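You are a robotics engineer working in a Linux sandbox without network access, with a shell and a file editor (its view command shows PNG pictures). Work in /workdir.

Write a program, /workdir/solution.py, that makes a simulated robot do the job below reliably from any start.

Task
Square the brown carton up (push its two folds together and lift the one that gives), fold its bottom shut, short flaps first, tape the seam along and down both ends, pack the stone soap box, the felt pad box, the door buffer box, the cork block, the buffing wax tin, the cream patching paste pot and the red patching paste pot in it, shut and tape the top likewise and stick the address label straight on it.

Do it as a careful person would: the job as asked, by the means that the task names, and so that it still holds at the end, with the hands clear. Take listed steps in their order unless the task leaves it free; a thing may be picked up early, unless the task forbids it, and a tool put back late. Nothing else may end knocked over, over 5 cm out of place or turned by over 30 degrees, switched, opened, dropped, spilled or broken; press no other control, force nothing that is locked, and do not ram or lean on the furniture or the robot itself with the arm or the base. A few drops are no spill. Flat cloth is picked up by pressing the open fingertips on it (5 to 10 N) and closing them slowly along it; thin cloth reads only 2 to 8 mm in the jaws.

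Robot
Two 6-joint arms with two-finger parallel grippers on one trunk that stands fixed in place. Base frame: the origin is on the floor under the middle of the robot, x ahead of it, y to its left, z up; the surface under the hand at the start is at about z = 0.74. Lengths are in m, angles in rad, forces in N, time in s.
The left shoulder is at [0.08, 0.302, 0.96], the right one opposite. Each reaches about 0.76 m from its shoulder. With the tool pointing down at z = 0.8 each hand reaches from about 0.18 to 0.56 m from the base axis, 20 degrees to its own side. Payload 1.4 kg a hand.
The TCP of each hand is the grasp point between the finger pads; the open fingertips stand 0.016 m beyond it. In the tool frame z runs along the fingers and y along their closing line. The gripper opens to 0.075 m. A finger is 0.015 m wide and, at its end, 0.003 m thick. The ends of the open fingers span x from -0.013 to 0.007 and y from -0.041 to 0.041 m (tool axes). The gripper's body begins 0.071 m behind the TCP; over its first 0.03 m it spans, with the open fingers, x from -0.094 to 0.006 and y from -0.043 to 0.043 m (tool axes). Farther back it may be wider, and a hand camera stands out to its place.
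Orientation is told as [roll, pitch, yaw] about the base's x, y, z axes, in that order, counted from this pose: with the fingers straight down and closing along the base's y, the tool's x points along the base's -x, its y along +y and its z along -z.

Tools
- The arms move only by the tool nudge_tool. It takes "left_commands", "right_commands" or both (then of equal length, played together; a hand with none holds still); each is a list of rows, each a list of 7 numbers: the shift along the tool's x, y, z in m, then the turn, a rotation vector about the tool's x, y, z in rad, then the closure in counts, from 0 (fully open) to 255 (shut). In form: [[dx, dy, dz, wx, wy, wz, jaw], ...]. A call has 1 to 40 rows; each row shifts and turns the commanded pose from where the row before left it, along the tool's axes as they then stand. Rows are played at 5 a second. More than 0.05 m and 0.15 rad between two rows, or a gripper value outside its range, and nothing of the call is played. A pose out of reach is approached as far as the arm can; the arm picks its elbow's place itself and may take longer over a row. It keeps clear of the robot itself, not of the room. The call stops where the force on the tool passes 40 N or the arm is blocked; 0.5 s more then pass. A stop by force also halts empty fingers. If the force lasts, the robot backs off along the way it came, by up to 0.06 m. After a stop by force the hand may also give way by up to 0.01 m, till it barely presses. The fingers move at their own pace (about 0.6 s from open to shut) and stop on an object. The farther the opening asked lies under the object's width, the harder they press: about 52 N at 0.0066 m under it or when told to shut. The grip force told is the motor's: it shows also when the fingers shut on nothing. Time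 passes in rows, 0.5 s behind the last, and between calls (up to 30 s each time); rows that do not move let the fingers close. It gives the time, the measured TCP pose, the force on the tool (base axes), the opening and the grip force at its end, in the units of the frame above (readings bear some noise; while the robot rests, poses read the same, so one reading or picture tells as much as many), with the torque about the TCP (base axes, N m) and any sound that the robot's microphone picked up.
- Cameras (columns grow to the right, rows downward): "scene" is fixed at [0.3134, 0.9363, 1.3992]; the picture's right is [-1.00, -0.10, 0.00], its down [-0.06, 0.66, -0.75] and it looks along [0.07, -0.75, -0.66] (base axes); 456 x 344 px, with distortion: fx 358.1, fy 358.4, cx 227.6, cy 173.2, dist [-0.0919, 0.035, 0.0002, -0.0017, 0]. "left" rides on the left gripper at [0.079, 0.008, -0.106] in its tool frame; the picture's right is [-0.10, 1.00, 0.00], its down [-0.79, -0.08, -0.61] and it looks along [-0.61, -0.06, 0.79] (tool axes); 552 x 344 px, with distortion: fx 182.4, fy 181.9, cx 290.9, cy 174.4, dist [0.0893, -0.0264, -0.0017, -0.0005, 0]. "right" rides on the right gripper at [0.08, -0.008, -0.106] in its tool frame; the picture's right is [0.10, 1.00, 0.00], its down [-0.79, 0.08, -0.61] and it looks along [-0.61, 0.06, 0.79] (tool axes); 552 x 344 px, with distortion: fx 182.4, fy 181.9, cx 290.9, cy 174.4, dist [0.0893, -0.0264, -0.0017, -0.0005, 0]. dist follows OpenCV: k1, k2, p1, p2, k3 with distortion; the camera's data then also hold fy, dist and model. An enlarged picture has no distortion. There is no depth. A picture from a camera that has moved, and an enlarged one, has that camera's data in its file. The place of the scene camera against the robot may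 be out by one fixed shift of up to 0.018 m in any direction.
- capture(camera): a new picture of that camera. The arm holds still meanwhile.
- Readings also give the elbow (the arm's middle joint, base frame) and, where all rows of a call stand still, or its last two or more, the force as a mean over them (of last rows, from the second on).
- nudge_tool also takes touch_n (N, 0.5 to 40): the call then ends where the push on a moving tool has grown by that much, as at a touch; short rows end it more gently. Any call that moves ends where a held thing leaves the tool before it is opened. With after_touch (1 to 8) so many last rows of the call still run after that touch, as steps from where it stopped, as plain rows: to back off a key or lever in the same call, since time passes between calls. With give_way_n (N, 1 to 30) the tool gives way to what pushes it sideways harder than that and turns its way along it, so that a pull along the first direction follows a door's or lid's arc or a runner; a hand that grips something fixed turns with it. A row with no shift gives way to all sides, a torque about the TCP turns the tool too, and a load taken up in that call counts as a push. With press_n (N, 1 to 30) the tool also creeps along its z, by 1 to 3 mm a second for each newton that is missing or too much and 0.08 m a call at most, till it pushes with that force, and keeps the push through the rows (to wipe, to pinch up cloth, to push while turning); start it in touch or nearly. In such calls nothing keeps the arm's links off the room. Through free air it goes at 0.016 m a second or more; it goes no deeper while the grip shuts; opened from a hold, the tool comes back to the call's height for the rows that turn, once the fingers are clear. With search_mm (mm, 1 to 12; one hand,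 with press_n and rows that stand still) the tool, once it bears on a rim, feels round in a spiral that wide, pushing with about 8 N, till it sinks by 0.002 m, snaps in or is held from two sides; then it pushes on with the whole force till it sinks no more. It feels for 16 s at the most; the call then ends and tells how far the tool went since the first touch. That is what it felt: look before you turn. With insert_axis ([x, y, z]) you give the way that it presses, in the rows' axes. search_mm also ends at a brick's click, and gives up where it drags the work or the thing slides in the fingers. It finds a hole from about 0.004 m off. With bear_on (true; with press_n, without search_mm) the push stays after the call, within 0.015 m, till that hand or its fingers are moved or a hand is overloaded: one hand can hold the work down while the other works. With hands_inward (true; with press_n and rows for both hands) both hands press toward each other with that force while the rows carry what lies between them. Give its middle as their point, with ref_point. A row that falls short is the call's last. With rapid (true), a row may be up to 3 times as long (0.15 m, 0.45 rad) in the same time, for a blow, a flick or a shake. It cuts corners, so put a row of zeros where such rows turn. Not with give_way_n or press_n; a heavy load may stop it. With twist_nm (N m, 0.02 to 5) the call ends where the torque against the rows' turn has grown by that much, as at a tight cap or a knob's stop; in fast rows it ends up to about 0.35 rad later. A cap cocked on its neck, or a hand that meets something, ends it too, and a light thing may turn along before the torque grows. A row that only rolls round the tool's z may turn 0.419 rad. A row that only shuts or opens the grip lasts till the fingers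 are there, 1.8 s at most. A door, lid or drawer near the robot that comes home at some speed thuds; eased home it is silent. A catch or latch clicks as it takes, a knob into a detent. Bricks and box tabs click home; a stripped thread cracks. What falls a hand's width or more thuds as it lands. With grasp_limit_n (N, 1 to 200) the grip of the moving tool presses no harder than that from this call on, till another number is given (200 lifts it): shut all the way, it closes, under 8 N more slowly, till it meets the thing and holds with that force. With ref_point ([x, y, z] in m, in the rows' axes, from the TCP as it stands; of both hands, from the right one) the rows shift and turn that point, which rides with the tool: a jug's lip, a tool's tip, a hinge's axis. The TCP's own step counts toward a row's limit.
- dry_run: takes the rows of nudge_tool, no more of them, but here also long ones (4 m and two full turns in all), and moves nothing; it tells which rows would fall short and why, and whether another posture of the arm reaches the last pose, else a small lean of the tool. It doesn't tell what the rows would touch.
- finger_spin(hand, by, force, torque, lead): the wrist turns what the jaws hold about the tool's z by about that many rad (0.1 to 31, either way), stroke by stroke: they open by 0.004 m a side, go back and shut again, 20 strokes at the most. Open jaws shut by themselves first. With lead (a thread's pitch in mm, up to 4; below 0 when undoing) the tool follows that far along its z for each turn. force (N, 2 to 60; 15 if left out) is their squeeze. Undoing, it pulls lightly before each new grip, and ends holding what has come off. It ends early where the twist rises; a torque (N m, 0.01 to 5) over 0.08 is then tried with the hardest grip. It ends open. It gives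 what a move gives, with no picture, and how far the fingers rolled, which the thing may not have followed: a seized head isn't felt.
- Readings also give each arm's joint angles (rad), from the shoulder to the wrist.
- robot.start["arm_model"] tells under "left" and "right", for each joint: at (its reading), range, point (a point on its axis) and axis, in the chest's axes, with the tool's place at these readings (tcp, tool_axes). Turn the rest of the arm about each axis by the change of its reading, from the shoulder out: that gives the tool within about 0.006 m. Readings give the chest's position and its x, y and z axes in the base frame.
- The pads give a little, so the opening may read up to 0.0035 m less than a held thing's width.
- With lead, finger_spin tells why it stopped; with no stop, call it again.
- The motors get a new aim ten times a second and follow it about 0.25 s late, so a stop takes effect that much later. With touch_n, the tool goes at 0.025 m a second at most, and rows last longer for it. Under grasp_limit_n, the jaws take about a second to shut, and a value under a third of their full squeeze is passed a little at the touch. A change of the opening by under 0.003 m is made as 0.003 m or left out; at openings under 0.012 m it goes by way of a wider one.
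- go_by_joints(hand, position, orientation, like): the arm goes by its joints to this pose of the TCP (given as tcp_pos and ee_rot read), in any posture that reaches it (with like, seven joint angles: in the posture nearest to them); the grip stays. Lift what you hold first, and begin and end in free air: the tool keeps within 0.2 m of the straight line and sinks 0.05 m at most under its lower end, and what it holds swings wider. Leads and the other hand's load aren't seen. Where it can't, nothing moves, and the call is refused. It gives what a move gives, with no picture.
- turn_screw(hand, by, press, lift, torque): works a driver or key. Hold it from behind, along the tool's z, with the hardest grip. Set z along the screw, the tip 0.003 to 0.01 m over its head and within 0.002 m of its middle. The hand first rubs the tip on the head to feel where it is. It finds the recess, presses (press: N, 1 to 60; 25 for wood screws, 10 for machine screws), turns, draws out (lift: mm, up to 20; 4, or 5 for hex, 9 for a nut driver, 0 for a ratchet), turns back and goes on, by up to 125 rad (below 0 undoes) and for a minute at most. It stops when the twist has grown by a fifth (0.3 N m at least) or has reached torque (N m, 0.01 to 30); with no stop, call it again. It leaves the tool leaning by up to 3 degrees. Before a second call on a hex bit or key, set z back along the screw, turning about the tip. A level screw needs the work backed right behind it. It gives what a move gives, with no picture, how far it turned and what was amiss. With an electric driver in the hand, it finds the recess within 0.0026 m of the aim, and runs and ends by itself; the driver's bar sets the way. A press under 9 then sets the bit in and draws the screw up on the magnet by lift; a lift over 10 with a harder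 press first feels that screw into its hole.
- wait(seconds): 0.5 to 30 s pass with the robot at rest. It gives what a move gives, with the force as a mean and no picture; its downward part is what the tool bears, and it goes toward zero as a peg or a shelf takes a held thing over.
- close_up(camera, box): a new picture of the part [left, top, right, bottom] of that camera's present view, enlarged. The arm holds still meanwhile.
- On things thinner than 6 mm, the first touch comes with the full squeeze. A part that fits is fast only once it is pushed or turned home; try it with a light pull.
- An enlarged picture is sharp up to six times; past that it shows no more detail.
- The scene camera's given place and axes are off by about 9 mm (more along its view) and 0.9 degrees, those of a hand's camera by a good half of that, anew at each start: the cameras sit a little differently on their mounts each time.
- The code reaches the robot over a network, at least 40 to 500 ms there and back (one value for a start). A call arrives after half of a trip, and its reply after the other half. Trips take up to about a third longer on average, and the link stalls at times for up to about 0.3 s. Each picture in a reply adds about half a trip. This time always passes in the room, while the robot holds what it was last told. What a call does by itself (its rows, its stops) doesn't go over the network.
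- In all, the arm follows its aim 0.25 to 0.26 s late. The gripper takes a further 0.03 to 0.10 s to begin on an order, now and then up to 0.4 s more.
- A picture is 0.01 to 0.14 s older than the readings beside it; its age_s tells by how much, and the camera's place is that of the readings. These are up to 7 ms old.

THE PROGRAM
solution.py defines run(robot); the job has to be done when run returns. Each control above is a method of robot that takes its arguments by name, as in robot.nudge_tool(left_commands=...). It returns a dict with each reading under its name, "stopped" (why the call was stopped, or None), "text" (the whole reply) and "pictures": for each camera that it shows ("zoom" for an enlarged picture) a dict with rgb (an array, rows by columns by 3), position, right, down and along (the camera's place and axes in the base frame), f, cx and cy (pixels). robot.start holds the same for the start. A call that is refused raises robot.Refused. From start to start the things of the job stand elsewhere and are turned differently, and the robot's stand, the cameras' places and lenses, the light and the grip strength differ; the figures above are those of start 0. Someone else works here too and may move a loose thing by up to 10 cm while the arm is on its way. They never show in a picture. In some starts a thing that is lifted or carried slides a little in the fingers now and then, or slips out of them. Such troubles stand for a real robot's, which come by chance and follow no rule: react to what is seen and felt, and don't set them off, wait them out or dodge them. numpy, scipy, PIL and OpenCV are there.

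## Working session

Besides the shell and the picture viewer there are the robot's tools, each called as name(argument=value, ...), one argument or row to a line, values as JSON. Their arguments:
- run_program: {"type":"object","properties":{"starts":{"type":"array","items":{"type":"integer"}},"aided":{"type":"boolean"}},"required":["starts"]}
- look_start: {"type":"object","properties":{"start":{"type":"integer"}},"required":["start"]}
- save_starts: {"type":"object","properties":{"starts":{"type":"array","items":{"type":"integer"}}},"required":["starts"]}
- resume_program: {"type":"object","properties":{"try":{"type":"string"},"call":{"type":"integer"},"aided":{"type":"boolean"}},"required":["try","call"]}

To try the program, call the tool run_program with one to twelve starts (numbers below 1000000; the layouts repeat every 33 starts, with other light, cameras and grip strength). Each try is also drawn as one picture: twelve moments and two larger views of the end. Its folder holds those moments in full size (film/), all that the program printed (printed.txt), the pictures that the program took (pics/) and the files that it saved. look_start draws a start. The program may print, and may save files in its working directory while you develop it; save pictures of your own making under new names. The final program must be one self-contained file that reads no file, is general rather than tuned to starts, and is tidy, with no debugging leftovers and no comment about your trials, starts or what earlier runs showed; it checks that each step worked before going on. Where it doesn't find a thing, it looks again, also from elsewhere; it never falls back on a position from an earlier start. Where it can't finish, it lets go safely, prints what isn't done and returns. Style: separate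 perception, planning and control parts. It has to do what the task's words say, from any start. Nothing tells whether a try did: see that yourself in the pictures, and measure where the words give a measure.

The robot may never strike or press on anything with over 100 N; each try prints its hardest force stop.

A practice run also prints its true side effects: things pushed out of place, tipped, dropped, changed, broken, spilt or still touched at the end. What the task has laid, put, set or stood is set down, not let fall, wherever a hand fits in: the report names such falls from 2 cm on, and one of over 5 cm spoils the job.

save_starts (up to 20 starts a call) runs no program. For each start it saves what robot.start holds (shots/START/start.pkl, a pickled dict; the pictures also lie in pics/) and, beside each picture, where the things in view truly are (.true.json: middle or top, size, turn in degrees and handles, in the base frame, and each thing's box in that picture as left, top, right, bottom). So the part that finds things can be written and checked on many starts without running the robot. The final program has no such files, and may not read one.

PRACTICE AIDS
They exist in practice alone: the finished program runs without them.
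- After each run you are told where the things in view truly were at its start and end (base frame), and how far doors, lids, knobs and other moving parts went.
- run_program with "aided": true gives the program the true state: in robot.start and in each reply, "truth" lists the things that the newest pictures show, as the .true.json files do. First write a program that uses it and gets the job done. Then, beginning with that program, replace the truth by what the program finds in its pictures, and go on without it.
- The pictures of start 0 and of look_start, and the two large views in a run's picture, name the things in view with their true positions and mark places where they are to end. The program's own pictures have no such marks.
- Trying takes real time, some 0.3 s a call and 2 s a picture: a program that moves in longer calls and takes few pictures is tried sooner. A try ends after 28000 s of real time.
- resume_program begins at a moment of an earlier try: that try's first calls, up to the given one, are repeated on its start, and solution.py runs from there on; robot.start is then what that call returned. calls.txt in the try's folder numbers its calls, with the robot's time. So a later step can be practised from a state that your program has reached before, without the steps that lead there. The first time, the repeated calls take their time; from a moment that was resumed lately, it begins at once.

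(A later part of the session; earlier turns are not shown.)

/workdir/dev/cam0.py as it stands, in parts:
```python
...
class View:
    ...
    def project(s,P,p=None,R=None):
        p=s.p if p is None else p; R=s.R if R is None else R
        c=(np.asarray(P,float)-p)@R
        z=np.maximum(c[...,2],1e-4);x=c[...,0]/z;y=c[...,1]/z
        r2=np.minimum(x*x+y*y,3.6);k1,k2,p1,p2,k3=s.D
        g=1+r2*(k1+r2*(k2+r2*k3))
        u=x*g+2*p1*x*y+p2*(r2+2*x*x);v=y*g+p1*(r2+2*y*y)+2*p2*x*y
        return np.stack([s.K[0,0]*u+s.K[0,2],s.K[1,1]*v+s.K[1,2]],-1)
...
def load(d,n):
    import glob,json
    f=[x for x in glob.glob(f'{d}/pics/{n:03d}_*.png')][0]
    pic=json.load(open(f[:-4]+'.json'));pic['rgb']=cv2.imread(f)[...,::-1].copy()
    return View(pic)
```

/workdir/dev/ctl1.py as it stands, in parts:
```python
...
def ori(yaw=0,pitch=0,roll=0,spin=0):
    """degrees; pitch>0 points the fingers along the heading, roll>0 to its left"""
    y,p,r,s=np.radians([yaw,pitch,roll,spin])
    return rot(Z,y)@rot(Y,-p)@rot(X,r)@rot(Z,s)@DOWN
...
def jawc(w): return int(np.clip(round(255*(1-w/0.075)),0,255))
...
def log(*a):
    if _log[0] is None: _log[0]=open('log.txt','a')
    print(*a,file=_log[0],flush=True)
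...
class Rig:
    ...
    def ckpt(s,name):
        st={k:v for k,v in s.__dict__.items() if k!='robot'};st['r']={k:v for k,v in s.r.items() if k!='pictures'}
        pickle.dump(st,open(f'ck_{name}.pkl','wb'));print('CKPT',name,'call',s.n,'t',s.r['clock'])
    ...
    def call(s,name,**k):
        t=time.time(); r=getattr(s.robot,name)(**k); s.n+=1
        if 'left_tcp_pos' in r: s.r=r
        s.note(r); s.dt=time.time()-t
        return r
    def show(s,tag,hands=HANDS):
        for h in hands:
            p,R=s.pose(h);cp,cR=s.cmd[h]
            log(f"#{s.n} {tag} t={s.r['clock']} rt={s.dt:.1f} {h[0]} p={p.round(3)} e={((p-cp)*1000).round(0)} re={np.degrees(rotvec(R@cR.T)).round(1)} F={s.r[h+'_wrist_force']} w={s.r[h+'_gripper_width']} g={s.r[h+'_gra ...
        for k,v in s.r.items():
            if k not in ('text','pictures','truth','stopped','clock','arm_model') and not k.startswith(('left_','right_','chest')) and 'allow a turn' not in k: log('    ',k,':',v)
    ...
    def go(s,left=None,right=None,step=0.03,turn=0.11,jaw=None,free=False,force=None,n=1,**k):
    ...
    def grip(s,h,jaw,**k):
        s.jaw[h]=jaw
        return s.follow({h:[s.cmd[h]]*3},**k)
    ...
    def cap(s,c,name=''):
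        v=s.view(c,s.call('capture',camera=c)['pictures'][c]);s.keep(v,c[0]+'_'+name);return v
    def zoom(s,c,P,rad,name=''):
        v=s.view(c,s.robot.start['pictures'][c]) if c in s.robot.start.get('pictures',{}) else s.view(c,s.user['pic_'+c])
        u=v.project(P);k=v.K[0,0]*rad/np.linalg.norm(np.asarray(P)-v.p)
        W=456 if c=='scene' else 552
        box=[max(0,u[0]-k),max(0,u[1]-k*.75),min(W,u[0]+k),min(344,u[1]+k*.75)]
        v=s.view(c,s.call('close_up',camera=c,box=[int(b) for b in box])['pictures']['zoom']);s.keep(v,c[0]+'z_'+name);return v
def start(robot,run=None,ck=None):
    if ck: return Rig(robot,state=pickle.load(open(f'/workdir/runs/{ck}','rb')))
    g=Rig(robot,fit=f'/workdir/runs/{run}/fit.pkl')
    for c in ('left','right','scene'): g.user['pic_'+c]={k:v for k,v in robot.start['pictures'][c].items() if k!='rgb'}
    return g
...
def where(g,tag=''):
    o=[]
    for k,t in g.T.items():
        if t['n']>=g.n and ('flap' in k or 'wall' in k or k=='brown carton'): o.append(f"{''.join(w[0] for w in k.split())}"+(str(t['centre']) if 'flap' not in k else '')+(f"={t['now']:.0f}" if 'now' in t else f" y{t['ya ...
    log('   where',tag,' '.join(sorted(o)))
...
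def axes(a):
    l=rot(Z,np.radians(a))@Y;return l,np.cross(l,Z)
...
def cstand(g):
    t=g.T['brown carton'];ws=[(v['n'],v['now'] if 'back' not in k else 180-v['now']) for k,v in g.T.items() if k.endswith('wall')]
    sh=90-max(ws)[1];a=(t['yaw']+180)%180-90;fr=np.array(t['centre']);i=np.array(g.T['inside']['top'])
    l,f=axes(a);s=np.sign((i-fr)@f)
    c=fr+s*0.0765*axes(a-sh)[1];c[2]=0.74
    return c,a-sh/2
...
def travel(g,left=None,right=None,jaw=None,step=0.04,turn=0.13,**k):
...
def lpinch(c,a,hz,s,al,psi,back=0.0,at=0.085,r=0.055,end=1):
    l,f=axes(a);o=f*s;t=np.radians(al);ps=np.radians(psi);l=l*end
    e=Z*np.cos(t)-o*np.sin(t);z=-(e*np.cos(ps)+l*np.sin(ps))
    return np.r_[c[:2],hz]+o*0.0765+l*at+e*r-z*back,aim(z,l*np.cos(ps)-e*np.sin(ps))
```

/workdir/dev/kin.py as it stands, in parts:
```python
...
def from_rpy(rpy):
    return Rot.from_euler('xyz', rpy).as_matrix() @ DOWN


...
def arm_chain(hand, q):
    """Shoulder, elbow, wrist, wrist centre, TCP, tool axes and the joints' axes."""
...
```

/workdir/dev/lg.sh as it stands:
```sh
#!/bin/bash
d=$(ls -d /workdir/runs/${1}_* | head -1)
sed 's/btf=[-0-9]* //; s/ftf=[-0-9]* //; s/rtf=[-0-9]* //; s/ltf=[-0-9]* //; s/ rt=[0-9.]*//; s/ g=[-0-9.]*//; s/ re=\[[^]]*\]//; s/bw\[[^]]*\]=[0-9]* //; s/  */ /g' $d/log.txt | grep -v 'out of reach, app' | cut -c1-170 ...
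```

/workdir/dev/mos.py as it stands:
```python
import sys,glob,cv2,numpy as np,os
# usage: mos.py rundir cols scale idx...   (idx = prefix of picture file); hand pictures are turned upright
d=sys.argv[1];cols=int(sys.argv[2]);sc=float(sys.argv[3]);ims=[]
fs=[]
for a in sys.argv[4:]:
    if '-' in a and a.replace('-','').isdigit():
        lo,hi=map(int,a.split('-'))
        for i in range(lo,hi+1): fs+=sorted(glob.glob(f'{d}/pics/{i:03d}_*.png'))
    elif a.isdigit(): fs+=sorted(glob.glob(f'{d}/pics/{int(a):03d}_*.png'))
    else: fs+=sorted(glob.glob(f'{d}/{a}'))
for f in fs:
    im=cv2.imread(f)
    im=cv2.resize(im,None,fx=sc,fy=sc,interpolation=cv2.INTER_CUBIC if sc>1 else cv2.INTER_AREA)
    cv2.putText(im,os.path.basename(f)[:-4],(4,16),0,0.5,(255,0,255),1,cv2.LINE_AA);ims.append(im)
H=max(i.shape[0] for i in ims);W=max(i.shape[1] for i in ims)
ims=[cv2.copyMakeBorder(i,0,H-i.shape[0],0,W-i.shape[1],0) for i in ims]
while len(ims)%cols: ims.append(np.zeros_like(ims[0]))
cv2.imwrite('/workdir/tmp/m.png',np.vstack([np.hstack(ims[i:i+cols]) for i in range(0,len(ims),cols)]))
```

```bash
cd /workdir; cat >> dev/ctl1.py <<'EOF'
def gunframe(g):
    t=g.T['red tape gun'];R=rot(Z,np.radians(t['yaw']));c=np.array(t['centre'])
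    return c+R@[0.033,0.008,0],t['yaw']
EOF
cat > solution.py <<'EOF'
import sys; sys.path.insert(0,'/workdir/dev')
from ctl1 import *
def run(robot):
    g=start(robot,ck='030_start9/ck_creased.pkl')
    c,a=cstand(g);log(c,a,g.T['red tape gun']);l,f=axes(a);hz=0.9165
    travel(g,right=([0.38,-0.36,0.95],ori(0,20,0)),jaw=0,grasp_limit_n=200)
    for s,psi in ((-1,70),(1,48)):
        travel(g,left=lpinch(c,a,hz,s,0,psi,0.07),jaw=jawc(0.05))
        g.go(left=lpinch(c,a,hz,s,0,psi),step=0.02);where(g)
        g.grip('left',255,grasp_limit_n=40);g.show('pinch',['left']);where(g)
        if s<0:
            c=np.array([0.45,-0.03,0.74]);a=30
            g.go(left=lpinch(c+Z*0,a,hz,s,0,psi),step=0.015);where(g,'moved')
        for al in (20,40,60,76):
            g.go(left=lpinch(c,a,hz,s,al,psi),turn=0.08,force={'left':-Z*5});g.show(f'{al}',['left']);where(g)
        g.call('wait',seconds=5)
        g.zoom('scene',np.r_[c[:2],0.93],0.18)
        g.go(left=lpinch(c,a,hz,s,50,psi),force={'left':Z*0});where(g)
        g.grip('left',jawc(0.025))
        g.go(left=lpinch(c,a,hz,s,50,psi,0.07));where(g)
        c,a=cstand(g);l,f=axes(a)
    g.zoom('scene',np.r_[c[:2],0.93],0.18)
    g.ckpt('long')
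    G,yw=gunframe(g);log(G,yw)
    def hp(G,yw,rev,dz,u=-0.10): return (G+rot(Z,np.radians(yw))@[u,-0.027,dz],ori(yw+rev))
    g.go(right=hp(G,yw,0,0.08),jaw=jawc(0.05),free=True)
    g.cap('right')
    g.go(right=hp(G,yw,0,-0.004),step=0.015);g.show('down',['right'])
    g.grip('right',255,grasp_limit_n=200);g.show('grip',['right'])
    g.go(right=hp(G,yw,0,0.03),step=0.01);g.show('lift',['right']);g.call('wait',seconds=1);g.show('lift',['right']);log(g.r['right_moment'],g.T['red tape gun'])
    g.cap('right');log(g.T['red tape gun'])
    G2=G+[-0.03,0,0]
    g.go(right=hp(G2,70,0,0.03));g.go(right=hp(G2,70,0,-0.004),step=0.008);g.show('set',['right'])
    g.grip('right',jawc(0.05));g.go(right=hp(G2,70,0,0.09));g.cap('right');log(g.T['red tape gun'])
    G,yw=gunframe(g)
    travel(g,right=hp(G,yw,180,0.09,-0.085));g.cap('right')
    g.go(right=hp(G,yw,180,-0.004,-0.085),step=0.015);g.show('down',['right'])
    g.grip('right',255);g.show('grip',['right']);g.cap('right');log(g.T['red tape gun'])
    g.go(right=hp(G,yw,180,0.12,-0.085));g.show('lift',['right']);g.cap('right');g.cap('scene');log(g.T['red tape gun'])
    g.ckpt('gun')
EOF
```

```text
(no output)
```

resume_program(
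  try="runs/030_start9",
  call=174,
  aided=true,
)

```text
start 9: the program ran to its end; ended at 384 s after 49 calls; force stops 0; side effects: cp gun was pushed out of place; carton back bottom is still touched; picture: runs/031_start9/film.png
truly, at the start (base frame, m): brown carton middle [0.498, -0.03, 0.742], turned -98.0 degrees; stone soap box middle [0.429, 0.272, 0.754], turned -140.0 degrees; brown carton inside top [0.454, -0.024, 0.818], turned -98.0 degrees; felt pad box middle [0.559, 0.254, 0.756], turned 136.0 degrees; door buffer box middle [0.51, 0.42, 0.752], turned 135.0 degrees; cork block middle [0.682, 0.232, 0.753], turned 36.0 degrees; buffing wax tin middle [0.374, 0.162, 0.755], turned 38.0 degrees; patching paste pot middle [0.417, 0.404, 0.76], turned 57.0 degrees; patching paste pot middle [0.702, 0.341, 0.76], turned -101.0 degrees; address label middle [0.611, -0.557, 0.815], turned -79.0 degrees; brown carton front bottom flap middle [0.41, -0.018, 0.742], turned to 0.0 degrees (shut 90.0, open 0.0); brown carton back bottom flap middle [0.389, -0.166, 0.751], turned to 0.0 degrees (shut 90.0, open 0.0); brown carton left bottom flap middle [0.419, 0.016, 0.748], turned to 0.0 degrees (shut 90.0, open 0.0); brown carton back wall middle [0.477, -0.179, 0.751], turned to 178.0 degrees (shut 90.0, open 0.0); brown carton left wall middle [0.503, 0.005, 0.748], turned to 2.0 degrees (shut 90.0, open 0.0); brown carton right wall middle [0.472, -0.214, 0.744], turned to 2.0 degrees (shut 90.0, open 0.0)
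truly, at the end (base frame, m): brown carton middle [0.429, -0.02, 0.856], turned -42.0 degrees; brown carton inside top [0.47, 0.026, 0.921], turned -42.0 degrees; door buffer box middle [0.51, 0.42, 0.752], turned 135.0 degrees; cork block middle [0.682, 0.232, 0.753], turned 36.0 degrees; patching paste pot middle [0.417, 0.404, 0.76], turned 57.0 degrees; patching paste pot middle [0.702, 0.341, 0.76], turned -101.0 degrees; address label middle [0.611, -0.557, 0.815], turned -79.0 degrees; brown carton left bottom flap middle [0.415, 0.078, 0.92], turned to 95.5 degrees (shut 90.0, open 0.0); brown carton back bottom flap middle [0.499, 0.064, 0.978], turned to 23.2 degrees (shut 90.0, open 0.0); brown carton left wall middle [0.394, 0.112, 0.878], turned to 91.7 degrees (shut 90.0, open 0.0); brown carton back wall middle [0.525, 0.093, 0.9], turned to 88.3 degrees (shut 90.0, open 0.0); brown carton front bottom flap middle [0.428, -0.02, 0.941], turned to 36.5 degrees (shut 90.0, open 0.0); red tape gun middle [0.497, -0.389, 0.769], turned 88.0 degrees; brown carton right bottom flap middle [0.522, -0.023, 0.921], turned to 91.8 degrees (shut 90.0, open 0.0); brown carton left top flap middle [0.411, 0.129, 0.796], turned to 0.9 degrees (shut 90.0, open 0.0); brown carton back top flap middle [0.542, 0.111, 0.814], turned to 0.2 degrees (shut 90.0, open 0.0)
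truly, parts that move: brown carton front bottom flap turns from 90 (shut) to 0 (open) degrees: 0 at the start, -1.5 to 65.5 on the way, 36.5 at the end; brown carton back bottom flap turns from 90 (shut) to 0 (open) degrees: 0 at the start, -12.8 to 42.7 on the way, 23.2 at the end; brown carton left bottom flap turns from 90 (shut) to 0 (open) degrees: 0 at the start, 0 to 158 on the way, 95.5 at the end; brown carton back wall turns from 90 (shut) to 0 (open) degrees: 178 at the start, 88.2 to 178 on the way, 88.3 at the end; brown carton left wall turns from 90 (shut) to 0 (open) degrees: 2 at the start, 2 to 91.8 on the way, 91.7 at the end; brown carton right wall turns from 90 (shut) to 0 (open) degrees: 2 at the start, 2 to 87.6 on the way, 87.4 at the end; brown carton right bottom flap turns from 90 (shut) to 0 (open) degrees: 74.3 at the start, 72.1 to 161.3 on the way, 91.8 at the end; brown carton right top flap turns from 90 (shut) to 0 (open) degrees: 0 at the start, 0 to 0 on the way, -0 at the end
CKPT long call 201 t 352.9
CKPT gun call 223 t 383.8
```

```bash
cd /workdir; dev/lg.sh 031 70; python3 dev/mos.py runs/031_start9 3 1 'v/*.png'
```

```text
[ 0.4833 -0.0846 0.74 ] 29.700000000000003 {'name': 'red tape gun', 'centre': [0.506, -0.37, 0.769], 'size': [0.307, 0.125, 0.058], 'yaw': 5.0, 'tilt': 0, 'foot_top_z': [
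 where bbf=-1 bc[0.416, -0.121, 0.866] y-59.0 t90 fbf=-1 lbf=96 lw[0.426, 0.012, 0.866]=87 rbf=96
#178 pinch t=309.3 l p=[ 0.399 -0.062 0.961] e=[ 24. -13. -11.] F=[-2.1, 3.5, 1.0] w=0.0025
 where bbf=-1 bc[0.429, -0.112, 0.867] y-59.0 t90 fbf=-1 lbf=96 lw[0.439, 0.02, 0.867]=87 rbf=92
 where moved bbf=-1 bc[0.392, -0.06, 0.867] y-59.0 t90 fbf=-1 lbf=96 lw[0.403, 0.072, 0.867]=87 rbf=92
#180 20 t=313.0 l p=[0.381 0. 0.962] e=[ 24. -15. -6.] F=[-4.5, 1.3, 4.2] w=0.0025
 where bbf=-1 bc[0.395, -0.057, 0.867] y-59.0 t90 fbf=18 lbf=96 lw[0.404, 0.076, 0.866]=87 rbf=92
#181 40 t=314.8 l p=[0.395 0.007 0.955] e=[ 23. -16. -3.] F=[-4.5, 1.2, 6.3] w=0.0025
 where bbf=-1 bc[0.395, -0.057, 0.866] y-59.0 t90 fbf=38 lbf=96 lw[0.404, 0.076, 0.866]=87 rbf=92
#182 60 t=316.6 l p=[0.405 0.012 0.945] e=[ 23. -17. 1.] F=[-4.0, 1.3, 7.7] w=0.0025
 where bbf=-3 bc[0.396, -0.057, 0.866] y-59.0 t90 fbf=59 lbf=96 lw[0.405, 0.076, 0.866]=88 rbf=92
#183 76 t=318.2 l p=[0.423 0.019 0.948] e=[ 35. -13. 18.] F=[-4.1, 1.5, 13.5] w=0.003
 where bbf=-13 bc[0.413, -0.054, 0.877] y-56.0 t93 fbf=65 lbf=96 lw[0.416, 0.081, 0.87]=89 rbf=92
 where bbf=-1 bc[0.398, -0.055, 0.867] y-60.0 t90 fbf=49 lbf=96 lw[0.408, 0.081, 0.867]=90 rbf=92
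 where bbf=-1 bc[0.391, -0.032, 0.866] y-64.0 t90 fbf=37 lbf=96 lw[0.413, 0.1, 0.866]=87 rbf=92
 where bbf=-1 bc[0.392, -0.027, 0.866] y-66.0 t90 fbf=37 lbf=96 lw[0.417, 0.104, 0.866]=87 rbf=92
#191 pinch t=335.4 l p=[0.518 0.093 0.964] e=[ 23. -15. -8.] F=[0.4, 1.8, 2.0] w=0.0025
 where bbf=0 bc[0.408, -0.03, 0.866] y-64.0 t90 fbf=37 lbf=96 lw[0.427, 0.103, 0.866]=89 rbf=92
#192 20 t=337.2 l p=[0.501 0.087 0.964] e=[ 23. -13. -4.] F=[5.4, -1.7, 6.9] w=0.0028
 where bbf=19 bc[0.403, -0.032, 0.866] y-64.0 t90 fbf=37 lbf=96 lw[0.423, 0.103, 0.866]=90 rbf=92
#193 40 t=339.1 l p=[0.487 0.081 0.956] e=[ 24. -12. -3.] F=[3.6, -1.0, 6.3] w=0.0028
 where bbf=39 bc[0.403, -0.032, 0.866] y-65.0 t90 fbf=37 lbf=96 lw[0.424, 0.103, 0.866]=91 rbf=92
#194 60 t=340.9 l p=[0.475 0.056 0.972] e=[ 23. -32. 28.] F=[-5.8, 4.4, 24.3] w=0.0039
 where bbf=42 bc[0.409, -0.044, 0.865] y-63.0 t77 fbf=43 lbf=96 lw[0.426, 0.087, 0.882]=87 rbf=92
#195 76 t=342.5 l p=[0.469 0.051 0.983] e=[ 22. -34. 53.] F=[-5.6, -1.7, 19.4] w=0.0032
 where bbf=43 bc[0.454, -0.031, 0.841] y-62.0 t54 fbf=42 lbf=96 lw[0.456, 0.096, 0.88]=87 rbf=92
 where bbf=34 bc[0.459, -0.023, 0.852] y-56.0 t68 fbf=36 lbf=96 lw[0.458, 0.107, 0.88]=87 rbf=92
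 where bbf=23 bc[0.43, -0.019, 0.856] y-42.0 t74 fbf=36 lbf=96 lw[0.396, 0.113, 0.878]=92 rbf=92
[ 0.5382 -0.3592 0.769 ] 5.0
#206 down t=359.2 r p=[ 0.44 -0.396 0.766] e=[-1. -1. 1.] F=[2.1, 0.8, 2.0] w=0.0499
#207 grip t=360.6 r p=[ 0.44 -0.395 0.766] e=[-1. -0. 1.] F=[-2.8, 1.5, 4.0] w=0.0219
#208 lift t=362.2 r p=[ 0.427 -0.393 0.783] e=[-14. 2. -16.] F=[-0.9, 1.2, -7.2] w=0.0219
#209 lift t=363.8 r p=[ 0.427 -0.393 0.783] e=[-14. 2. -16.] F=[-0.7, 0.1, -6.8] w=0.0219
[-0.05, 0.43, -0.05] {'name': 'red tape gun', 'centre': [0.494, -0.377, 0.78], 'size': [0.307, 0.125, 0.058], 'yaw': 5.0, 'tilt': 4, 'foot_top_z': [0.739, 0.821], 'handle
{'name': 'red tape gun', 'centre': [0.494, -0.377, 0.78], 'size': [0.307, 0.125, 0.058], 'yaw': 5.0, 'tilt': 4, 'foot_top_z': [0.739, 0.821], 'handles': [[0.402, -0.402, 
#212 set t=368.8 r p=[ 0.496 -0.464 0.767] e=[-3. -2. 2.] F=[-4.5, 1.5, 1.9] w=0.0219
{'name': 'red tape gun', 'centre': [0.493, -0.387, 0.769], 'size': [0.307, 0.125, 0.058], 'yaw': 69.0, 'tilt': 0, 'foot_top_z': [0.74, 0.798], 'handles': [[0.476, -0.481,
#218 down t=380.2 r p=[ 0.504 -0.446 0.796] e=[12. -3. 31.] F=[-4.0, -0.1, 11.1] w=0.0497
#219 grip t=381.8 r p=[ 0.513 -0.448 0.798] e=[21. -6. 33.] F=[-1.3, -0.5, 11.7] w=0.0
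{'name': 'red tape gun', 'centre': [0.497, -0.392, 0.773], 'size': [0.307, 0.125, 0.058], 'yaw': 89.0, 'tilt': 6, 'foot_top_z': [0.729, 0.817], 'handles': [[0.512, -0.485
#221 lift t=383.8 r p=[ 0.492 -0.441 0.887] e=[ 0. 1. -2.] F=[-1.1, -1.7, -1.8] w=0.0
{'name': 'red tape gun', 'centre': [0.497, -0.389, 0.769], 'size': [0.307, 0.125, 0.058], 'yaw': 88.0, 'tilt': 0, 'foot_top_z': [0.74, 0.798], 'handles': [[0.511, -0.483,
```

View /workdir/tmp/m.png

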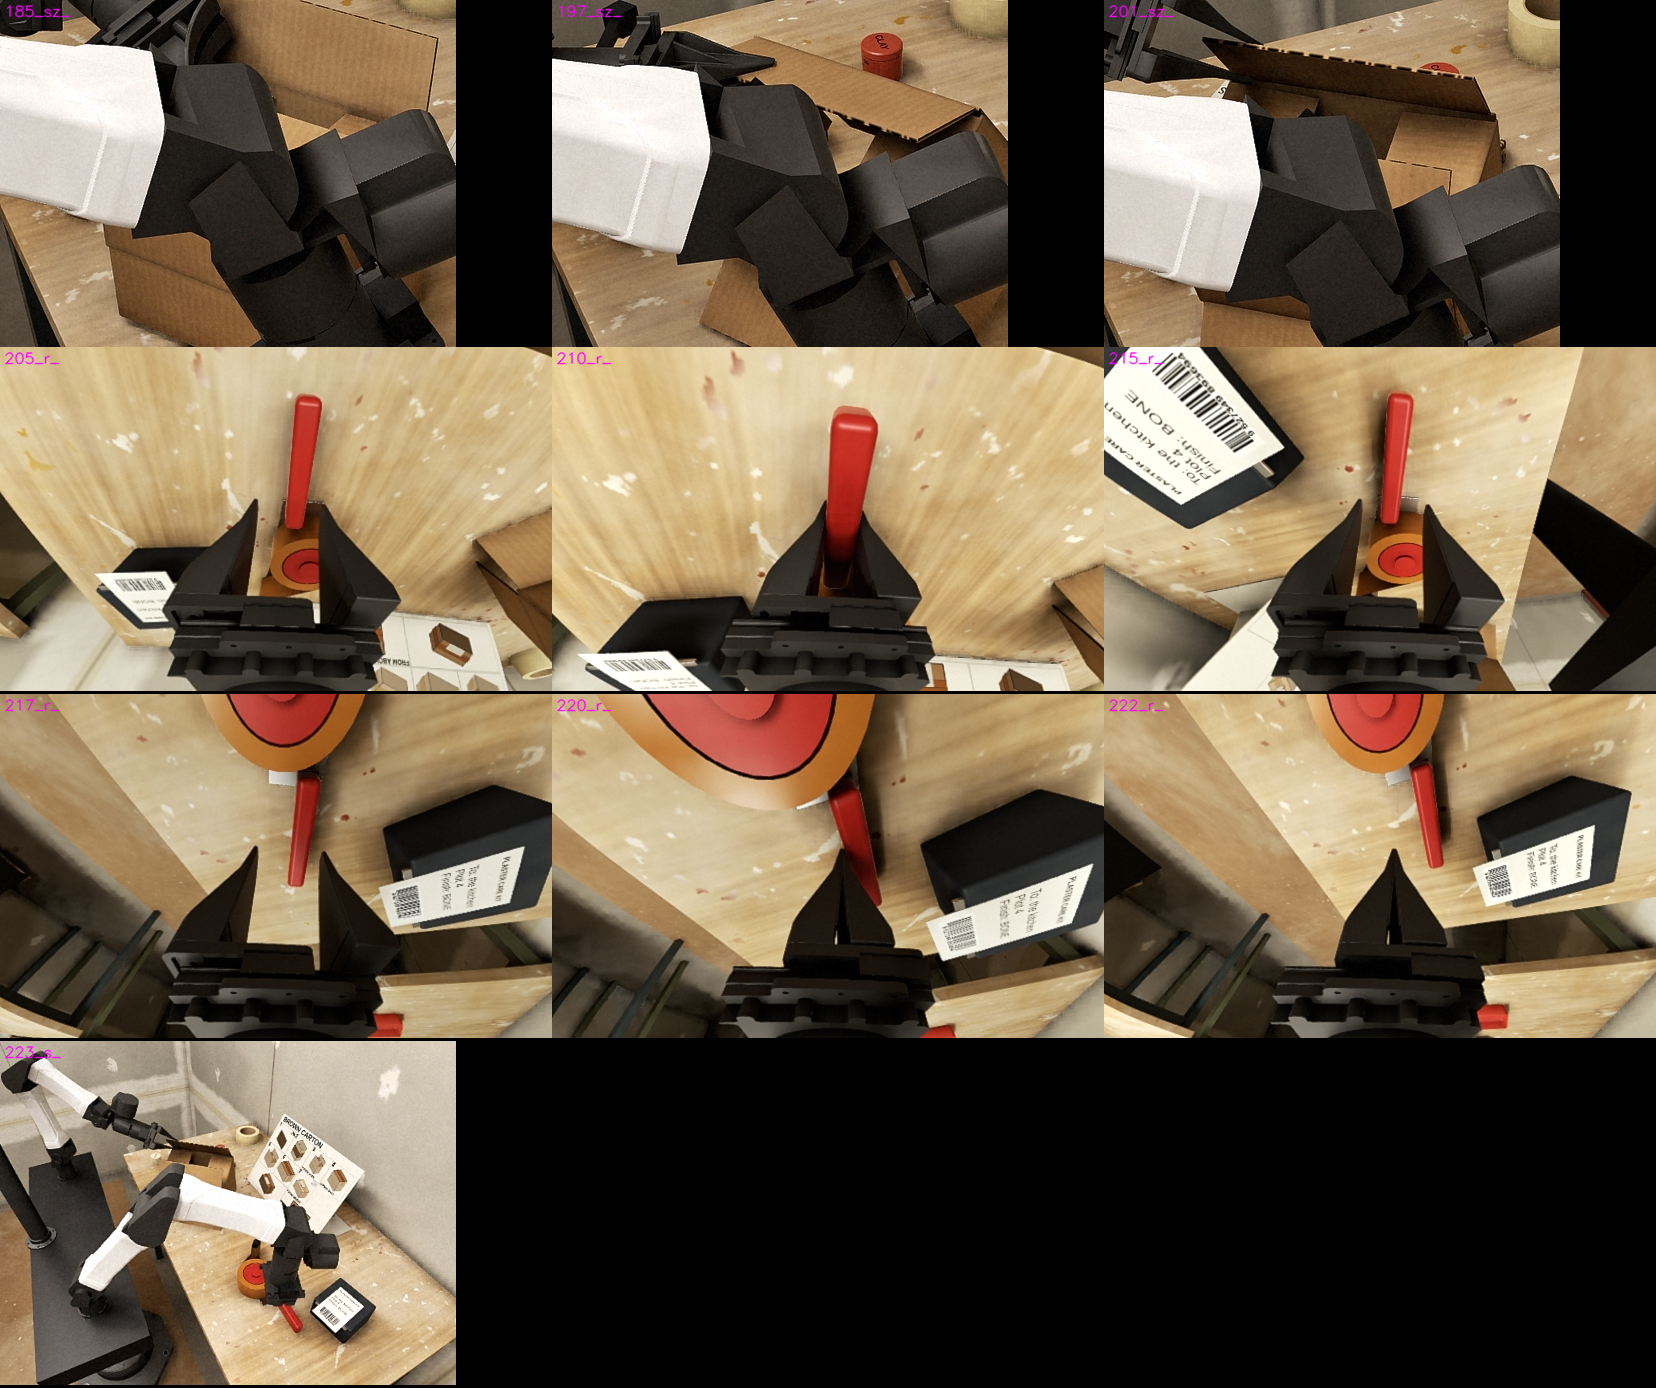

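```bash
cd /workdir/dev; cat > t4.py <<'EOF'
from ctl1 import *
ims=[]
for n in ('205','215','217','220'):
    v,poses,T=pickle.load(open(f'../runs/031_start9/v/{n}_r_.pkl','rb'))
    t=T['red tape gun'];R=rot(Z,np.radians(t['yaw']));G=np.array(t['centre'])+R@[0.033,0.008,0]
    im=cv2.resize(v.rgb[...,::-1],None,fx=2,fy=2,interpolation=cv2.INTER_CUBIC)
    def poly(P,col):
        u=v.project(G+np.array(P)@R.T)*2+0.5
        cv2.polylines(im,[np.int32(u)],True,col,1,cv2.LINE_AA)
    poly([[-.19,-.038,.016],[-.062,-.038,.016],[-.062,-.016,.016],[-.19,-.016,.016]],(0,255,0))
    poly([[.054*np.cos(a),.054*np.sin(a),.024] for a in np.linspace(0,6.28,30)],(0,255,0))
    for u in (-.06,-.07,-.08,-.09): poly([[u,-.016,.016],[u,.02,.016]],(255,0,0))
    ims.append(im[:560,250:900])
cv2.imwrite('../tmp/m.png',np.vstack([np.hstack(ims[:2]),np.hstack(ims[2:])]))
EOF
python3 t4.py; grep -n "CLIP\|limit" ../runs/023_start9/log.txt ../runs/030_start9/log.txt | head
```

```text
../runs/023_start9/log.txt:1:  !! limit right 13 [0.   0.   0.   0.23 0.   0.  ]
../runs/023_start9/log.txt:2:  !! limit right 14 [0.   0.   0.   0.28 0.   0.  ]
../runs/023_start9/log.txt:3:  !! limit right 15 [0.   0.   0.   0.34 0.   0.  ]
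../runs/023_start9/log.txt:4:  !! limit right 16 [ 0.    0.    0.    0.4   0.   -0.05]
../runs/023_start9/log.txt:5:  !! limit right 17 [ 0.    0.    0.    0.4   0.   -0.05]
../runs/023_start9/log.txt:6:  CLIPPED ['row 14 (row 14: joint 4 at its end (1 is at the shoulder); short by 0.01 m and 0.017 rad)']
../runs/023_start9/log.txt:10:  !! limit right 0 [0.   0.   0.   0.09 0.   0.  ]
../runs/023_start9/log.txt:11:  !! limit right 1 [0.   0.   0.   0.12 0.   0.  ]
../runs/023_start9/log.txt:12:  !! limit right 2 [0.   0.   0.   0.14 0.   0.  ]
../runs/023_start9/log.txt:13:  !! limit right 3 [0.   0.   0.   0.16 0.   0.  ]
```

View /workdir/tmp/m.png

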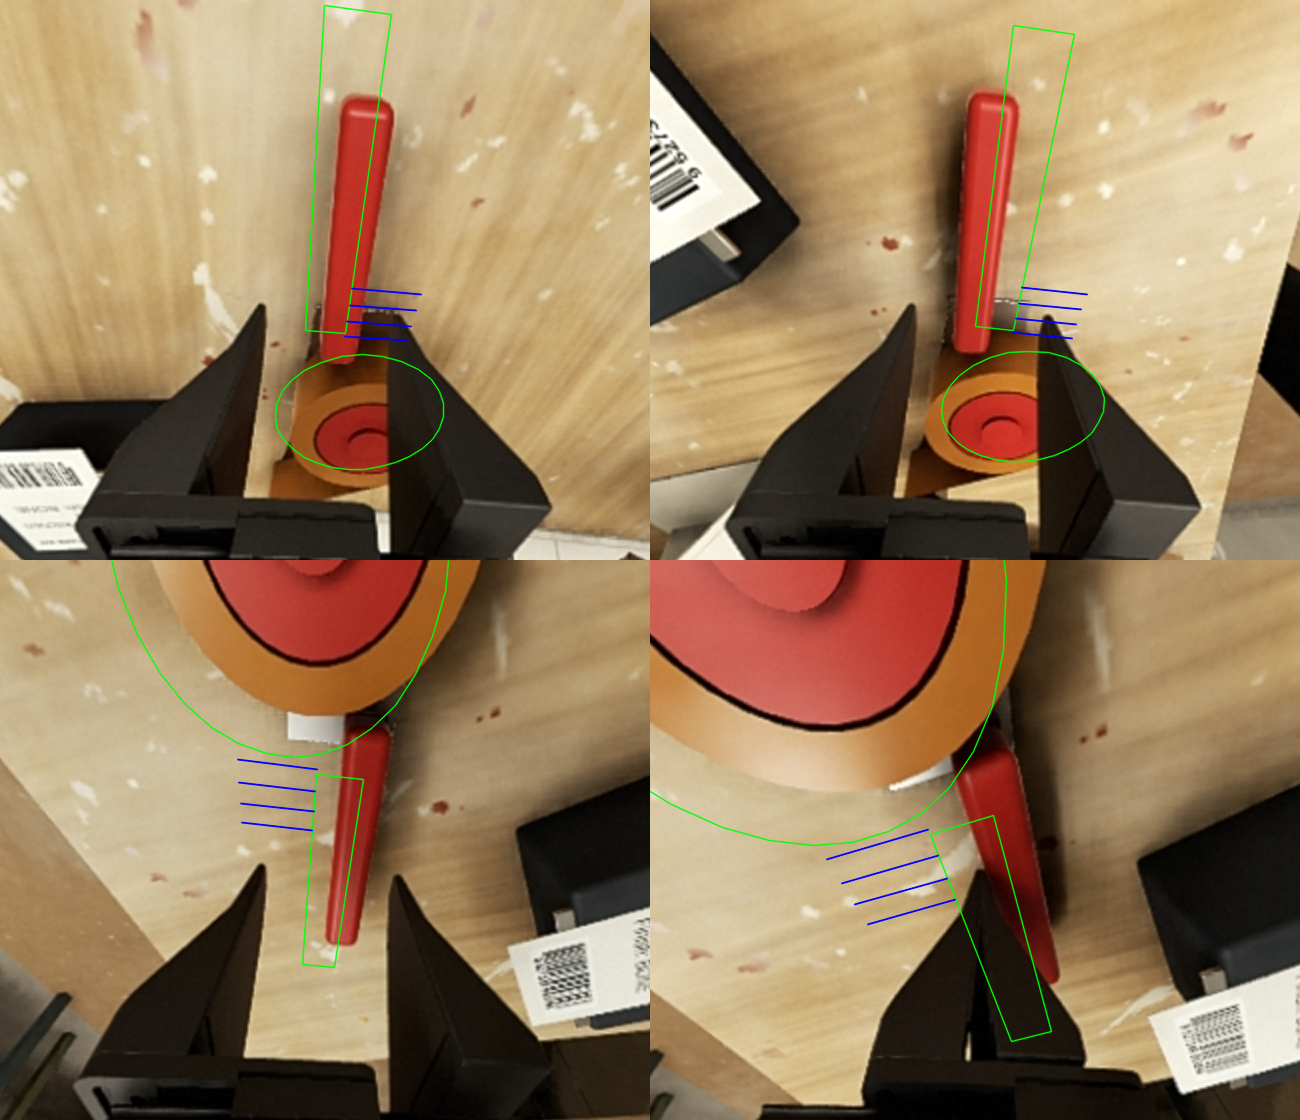

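```bash
cd /workdir/dev; cat > t4.py <<'EOF'
from ctl1 import *
ims=[]
for n in ('205','215','217','222'):
    v,poses,T=pickle.load(open(f'../runs/031_start9/v/{n}_r_.pkl','rb'))
    t=T['address label'];R=rot(Z,np.radians(t['yaw']));G=np.array(t['centre'])
    im=cv2.resize(v.rgb[...,::-1],None,fx=1.5,fy=1.5,interpolation=cv2.INTER_CUBIC)
    def poly(P,col):
        u=v.project(G+np.array(P)@R.T)*1.5+0.25
        cv2.polylines(im,[np.int32(u)],True,col,1,cv2.LINE_AA)
    poly([[-.038,-.057,0],[.038,-.057,0],[.038,.057,0],[-.038,.057,0]],(0,255,0))
    t=T['red tape gun'];print(t,v.p)
    u=v.project(np.array(t['handles'][0]))*1.5;cv2.circle(im,tuple(np.int32(u)),4,(255,255,0),-1)
    ims.append(im)
cv2.imwrite('../tmp/m.png',np.vstack([np.hstack(ims[:2]),np.hstack(ims[2:])]))
EOF
python3 t4.py; cat calib_fit.py; cat ../runs/005_start9/solution.py
```

```text
{'name': 'red tape gun', 'centre': [0.506, -0.37, 0.769], 'size': [0.307, 0.125, 0.058], 'yaw': 5.0, 'tilt': 0, 'foot_top_z': [0.74, 0.798], 'handles': [[0.414, -0.396, 0.769]], 'n': 205} [ 0.3629 -0.4096  0.9518]
{'name': 'red tape gun', 'centre': [0.493, -0.387, 0.769], 'size': [0.307, 0.125, 0.058], 'yaw': 69.0, 'tilt': 0, 'foot_top_z': [0.74, 0.798], 'handles': [[0.476, -0.481, 0.769]], 'n': 215} [ 0.4782 -0.5411  0.9603]
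{'name': 'red tape gun', 'centre': [0.493, -0.387, 0.769], 'size': [0.307, 0.125, 0.058], 'yaw': 69.0, 'tilt': 0, 'foot_top_z': [0.74, 0.798], 'handles': [[0.476, -0.481, 0.769]], 'n': 217} [ 0.5125 -0.3658  0.9586]
{'name': 'red tape gun', 'centre': [0.497, -0.389, 0.769], 'size': [0.307, 0.125, 0.058], 'yaw': 88.0, 'tilt': 0, 'foot_top_z': [0.74, 0.798], 'handles': [[0.511, -0.483, 0.769]], 'n': 222} [ 0.5147 -0.367   0.9932]
import pickle,sys
from cam0 import *
from scipy.optimize import least_squares
from scipy.sparse import lil_matrix
np.set_printoptions(precision=2,suppress=True,linewidth=170)
def grav(h,q):
    sh,el,wr,ce,tcp,R,ax=arm_chain(h,q)
    piv=[sh,sh,el,wr,ce,ce]
    ms=[(1,1.47,(sh+el)/2),(2,0.98,(el+wr)/2),(3,.47,(wr+ce)/2),(4,.4,ce+R[:,2]*.02),(5,.7,ce+R[:,2]*.09+R[:,0]*0.01)]
    return np.array([sum(np.cross(c-piv[j],[0,0,-9.81*m])@ax[j] for k,m,c in ms if k>=j) for j in range(6)])
def fit(d,sig_eps=0.5,use_g=True):
    M,S,start=pickle.load(open(d+'/matches.pkl','rb'))
    n=len(S);Q=[];E=[];G=[];H=[]
    for h,v,r,cmd in S:
        p=np.array(r[h+'_tcp_pos']);R=from_rpy(r[h+'_ee_rot'])
        q=np.delete(r[h+'_joint angles'],2);Q.append(q);E.append((R.T@(v.p-p),R.T@v.R));G.append(grav(h,q));H.append(int(h=='right'))
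    Em=[(np.mean([E[i][0] for i in range(n) if H[i]==k],0),Rot.from_matrix([E[i][1] for i in range(n) if H[i]==k]).mean().as_matrix()) for k in (0,1)]
    def poses(x):
        out=[]
        for i in range(n):
            a=x[18*H[i]:18*H[i]+18]
            q=Q[i]+np.radians(a[:6]+a[12:18]*G[i]+x[36+6*i:42+6*i])
            c=arm_chain(S[i][0],q)
            out.append((c[4]+c[5]@(Em[H[i]][0]+a[6:9]*1e-3),c[5]@Rot.from_rotvec(np.radians(a[9:12])).as_matrix()@Em[H[i]][1],c))
        return out
    def res(x):
        T=poses(x);r=[]
        for i,j,a,b in M:
            da=a@T[i][1].T;db=b@T[j][1].T
            r.append(((T[i][0]+da*((.74-T[i][0][2])/da[:,2:]))-(T[j][0]+db*((.74-T[j][0][2])/db[:,2:])))[:,:2].ravel()/0.0007)
        pr=np.r_[[4]*6,[4]*3,[.5]*3,[2 if use_g else 1e-3]*6]
        return np.concatenate(r+[x[:18]/pr,x[18:36]/pr,x[36:]/sig_eps])
    N=36+6*n;m=sum(2*len(a[2]) for a in M)
    J=lil_matrix((m+N,N),dtype=int);k=0
    for i,j,a,b in M:
        for t in (i,j): J[k:k+2*len(a),36+6*t:42+6*t]=1;J[k:k+2*len(a),18*H[t]:18*H[t]+18]=1
        k+=2*len(a)
    for t in range(N): J[m+t,t]=1
    from scipy.optimize._numdiff import approx_derivative,group_columns
    grp=group_columns(J)
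    x=np.zeros(N)
    for it in range(8):
        r=res(x);A=approx_derivative(res,x,'2-point',abs_step=1e-4,sparsity=(J,grp)).toarray()
        w=np.ones(len(r))
        if it>1: w[:m]=1/np.sqrt(1+r[:m]**2)
        A=A*w[:,None];x-=np.linalg.solve(A.T@A,A.T@(r*w))
    r=res(x);sd=np.sqrt(np.diag(np.linalg.inv(A.T@A)))
    print(d,'median res mm',np.median(np.abs(r[:m]))*.7)
    T=poses(x)
    for k in (0,1):
        a=x[18*k:18*k+18];print(' off',a[:6],'cam mm',a[6:9],'deg',a[9:12],'comp',a[12:]);a=sd[18*k:18*k+18];print('   sd',a[:6],a[6:9],a[9:12],a[12:])
        idx=[i for i in range(n) if H[i]==k]
        eps=x[36:].reshape(-1,6)[idx];print('   eps sd',eps.std(0))
        dp=np.array([T[i][2][4]-arm_chain(S[i][0],Q[i])[4] for i in idx])*1e3
        dr=np.degrees([rotvec(T[i][2][5]@arm_chain(S[i][0],Q[i])[5].T) for i in idx])
        print('   tcp err',dp.mean(0),dp.std(0),'rot',dr.mean(0),dr.std(0))
    return x,T,S,Q,G,H
if __name__=='__main__':
    for s in (0,9,17):
        o=fit(f'../runs/005_start{s}');pickle.dump(o,open(f'../runs/005_start{s}/fit.pkl','wb'))
import sys; sys.path.insert(0,'/workdir/dev')
from ctl0 import *
def run(robot):
    g=Rig(robot); shots=[]
    rng=np.random.default_rng(1)
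    def rand(h):
        s=SIDE[h]
        while True:
            p=np.array([rng.uniform(.3,.52),s*rng.uniform(.16,.45),rng.uniform(.88,1.05)])
            R=ori(rng.uniform(-50,50)-s*10,rng.uniform(-10,45),rng.uniform(-25,25),rng.uniform(-60,60))
            if joints_for(h,p,R)[1]>0.12 and abs((p-R[:,2]*.17-R[:,0]*.05)[1])>.15 and min(joints_for(h,*w)[1] for w in g.line(g.cmd[h],(p,R),8))>0.0: return p,R
    g.go(right=([0.36,-0.25,0.97],ori(10,15)),left=([0.36,0.3,0.97],ori(0,15)))
    for i in range(22):
        g.go(left=rand('left'),right=rand('right'))
        g.call('wait',seconds=0.5)
        g.show('p')
        for h in HANDS:
            r=g.cap(h); shots.append((h,r['pictures'][h],{k:v for k,v in g.r.items() if k!='pictures'},g.cmd[h]))
    pickle.dump((robot.start,shots),open('shots.pkl','wb'))
    g.save()
```

View /workdir/tmp/m.png

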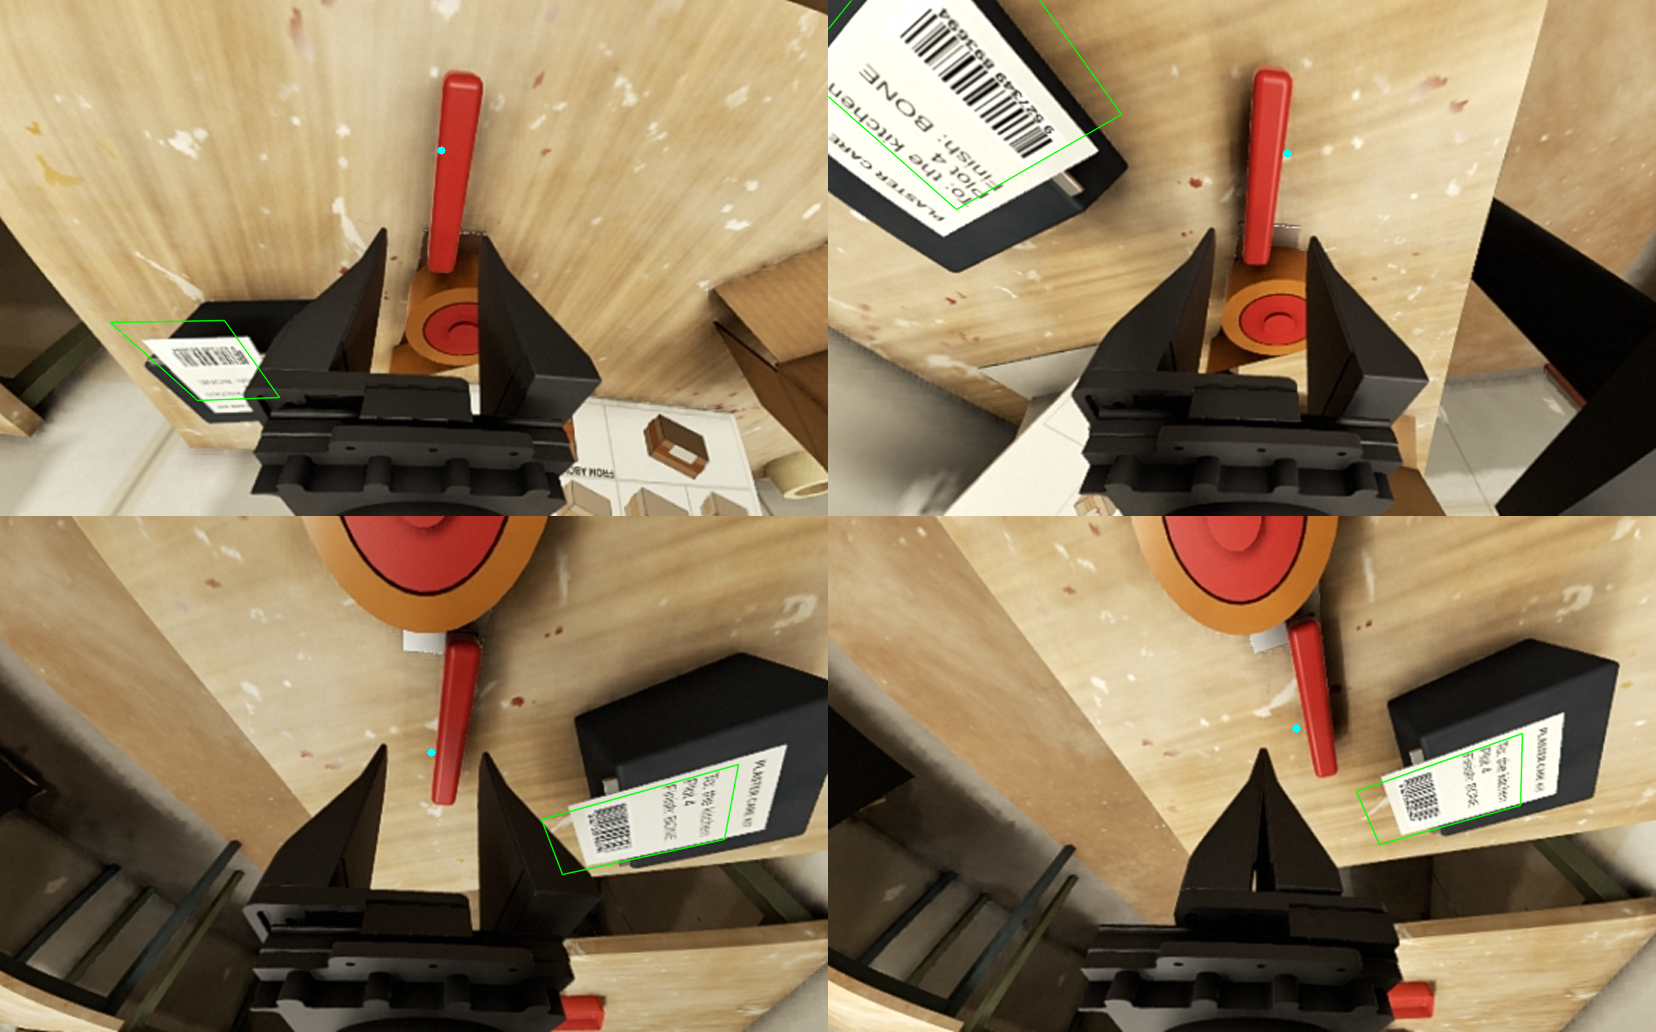

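```bash
cd /workdir/dev; ls -la ../runs/005_start9/; cat calib_study.py | head -60; python3 -c "
from ctl1 import *
x,T,S,Q,G,H=pickle.load(open('../runs/005_start9/fit.pkl','rb'))
print(x[:36].reshape(2,18).round(2))
for k in (0,1):
    i=[j for j in range(len(H)) if H[j]==k][0];h,v,r,cmd=S[i]
    p=np.array(r[h+'_tcp_pos']);R=from_rpy(r[h+'_ee_rot'])
    print(h,R.T@(v.p-p), T[i][2][5].T@(T[i][0]-T[i][2][4]))
    print(arm_chain(h,Q[i])[4]-p)
"
```

```text
total 30428
drwxr-xr-x  4 agent agent     4096 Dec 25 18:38 .
drwxr-xr-x 33 agent agent     4096 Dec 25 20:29 ..
-rw-r--r--  1 agent agent     1587 Jan  1  1970 calls.txt
drwxr-xr-x  2 agent agent     4096 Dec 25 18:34 film
-rw-r--r--  1 agent agent  1567670 Jan  1  1970 film.png
-rw-r--r--  1 agent agent   172952 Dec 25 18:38 fit.pkl
-rw-r--r--  1 agent agent   343633 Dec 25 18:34 log.pkl
-rw-r--r--  1 agent agent  2210002 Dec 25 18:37 matches.pkl
drwxr-xr-x  2 agent agent     4096 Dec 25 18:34 pics
-rw-r--r--  1 agent agent     6394 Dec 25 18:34 printed.txt
-rw-r--r--  1 agent agent 26818105 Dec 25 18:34 shots.pkl
-rw-r--r--  1 agent agent      975 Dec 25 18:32 solution.py
import pickle,sys,itertools
from cam0 import *
from scipy.optimize import least_squares
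from scipy.sparse import lil_matrix
np.set_printoptions(precision=2,suppress=True,linewidth=170)
d=sys.argv[1]
start,shots=pickle.load(open(d+'/shots.pkl','rb'))
X0,X1,Y0,Y1,RES=0.2,0.85,-0.75,0.75,0.001
sift=cv2.SIFT_create(contrastThreshold=0.015)
V=[];F=[]
for h,pic,r,cmd in shots:
    v=View(pic);V.append(v)
    hsv=cv2.cvtColor(v.rgb,cv2.COLOR_RGB2HSV)
    m=(cv2.GaussianBlur(v.rgb.max(2),(0,0),1)>110).astype(np.uint8)*255
    m=cv2.erode(m,np.ones((7,7),np.uint8),borderValue=0)
    o=v.ortho(0.74,X0,X1,Y0,Y1,RES,interp=cv2.INTER_CUBIC);mo=v.ortho(0.74,X0,X1,Y0,Y1,RES,m)
    xs=X1-np.arange(o.shape[0])*RES;ys=Y1-np.arange(o.shape[1])*RES
    dist=np.hypot(xs[:,None]-v.p[0],ys[None]-v.p[1])
    mo[dist>1.3*(v.p[2]-.74)]=0
    for t in start['truth']:
        if 'centre' in t:
            rad=0.05 if 'carton' not in t['name'] else 0.1
            if 'gun' in t['name']: rad=0.0
            cv2.circle(mo,(int((Y1-t['centre'][1])/RES),int((X1-t['centre'][0])/RES)),int(rad/RES),0,-1)
    kp,de=sift.detectAndCompute(o[...,2].copy(),(mo>200).astype(np.uint8))
    kp=[k for k in kp if k.size<20]
    for k in kp: k.angle=0
    kp=list({k.pt:k for k in kp}.values())
    kp,de=sift.compute(o[...,2].copy(),kp)
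    P=np.array([[X1-k.pt[1]*RES,Y1-k.pt[0]*RES,0.74] for k in kp]).reshape(-1,3)
    F.append((P,de,v.local(v.project(P)) if len(P) else None))
M=[]
for i,j in itertools.combinations(range(len(V)),2):
    if len(F[i][0])<10 or len(F[j][0])<10: continue
    D=np.linalg.norm(F[i][0][:,None]-F[j][0][None],axis=2)
    a,b=F[i][1],F[j][1]
    E=np.sqrt(np.maximum((a*a).sum(1)[:,None]+(b*b).sum(1)[None]-2*a@b.T,0));E[D>0.07]=1e4
    o=np.argsort(E,1);ii=np.arange(len(E))
    ok=(E[ii,o[:,0]]<0.75*E[ii,o[:,1]])&(E[ii,o[:,0]]<280)
    if ok.sum()<12: continue
    a,b=ii[ok],o[ok,0]
    H,inl=cv2.findHomography(F[i][0][a,:2],F[j][0][b,:2],cv2.RANSAC,0.0012)
    if H is None or inl.sum()<12: continue
    inl=inl.ravel()>0
    sel=np.random.permutation(inl.sum())[:25]
    M.append((i,j,F[i][2][a[inl]][sel],F[j][2][b[inl]][sel]))
print(len(M),'pairs',np.bincount([m[0] for m in M]+[m[1] for m in M],minlength=len(V)))
pickle.dump((M,[(h,View({k:v for k,v in pic.items() if k!='rgb'}),r,cmd) for h,pic,r,cmd in shots],start),open(d+'/matches.pkl','wb'))
[[ 0.58  0.36 -2.55 -3.01  0.27 -0.98  1.01  0.12  6.06 -0.12 -0.02  0.01  0.   -0.12  0.74  0.1   0.09  0.35]
 [ 0.01  0.15 -0.06 -4.25 -3.27  1.16  0.14  0.45  1.37 -0.09 -0.28  0.    0.   -0.08  0.18  0.7   0.13  0.89]]
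left [ 0.0791  0.0074 -0.1066] [ 0.0802  0.0079 -0.1005]
[0.0002 0.0003 0.0001]
right [ 0.0802 -0.0081 -0.106 ] [ 0.0798 -0.0079 -0.1046]
[0.     0.0002 0.    ]
```

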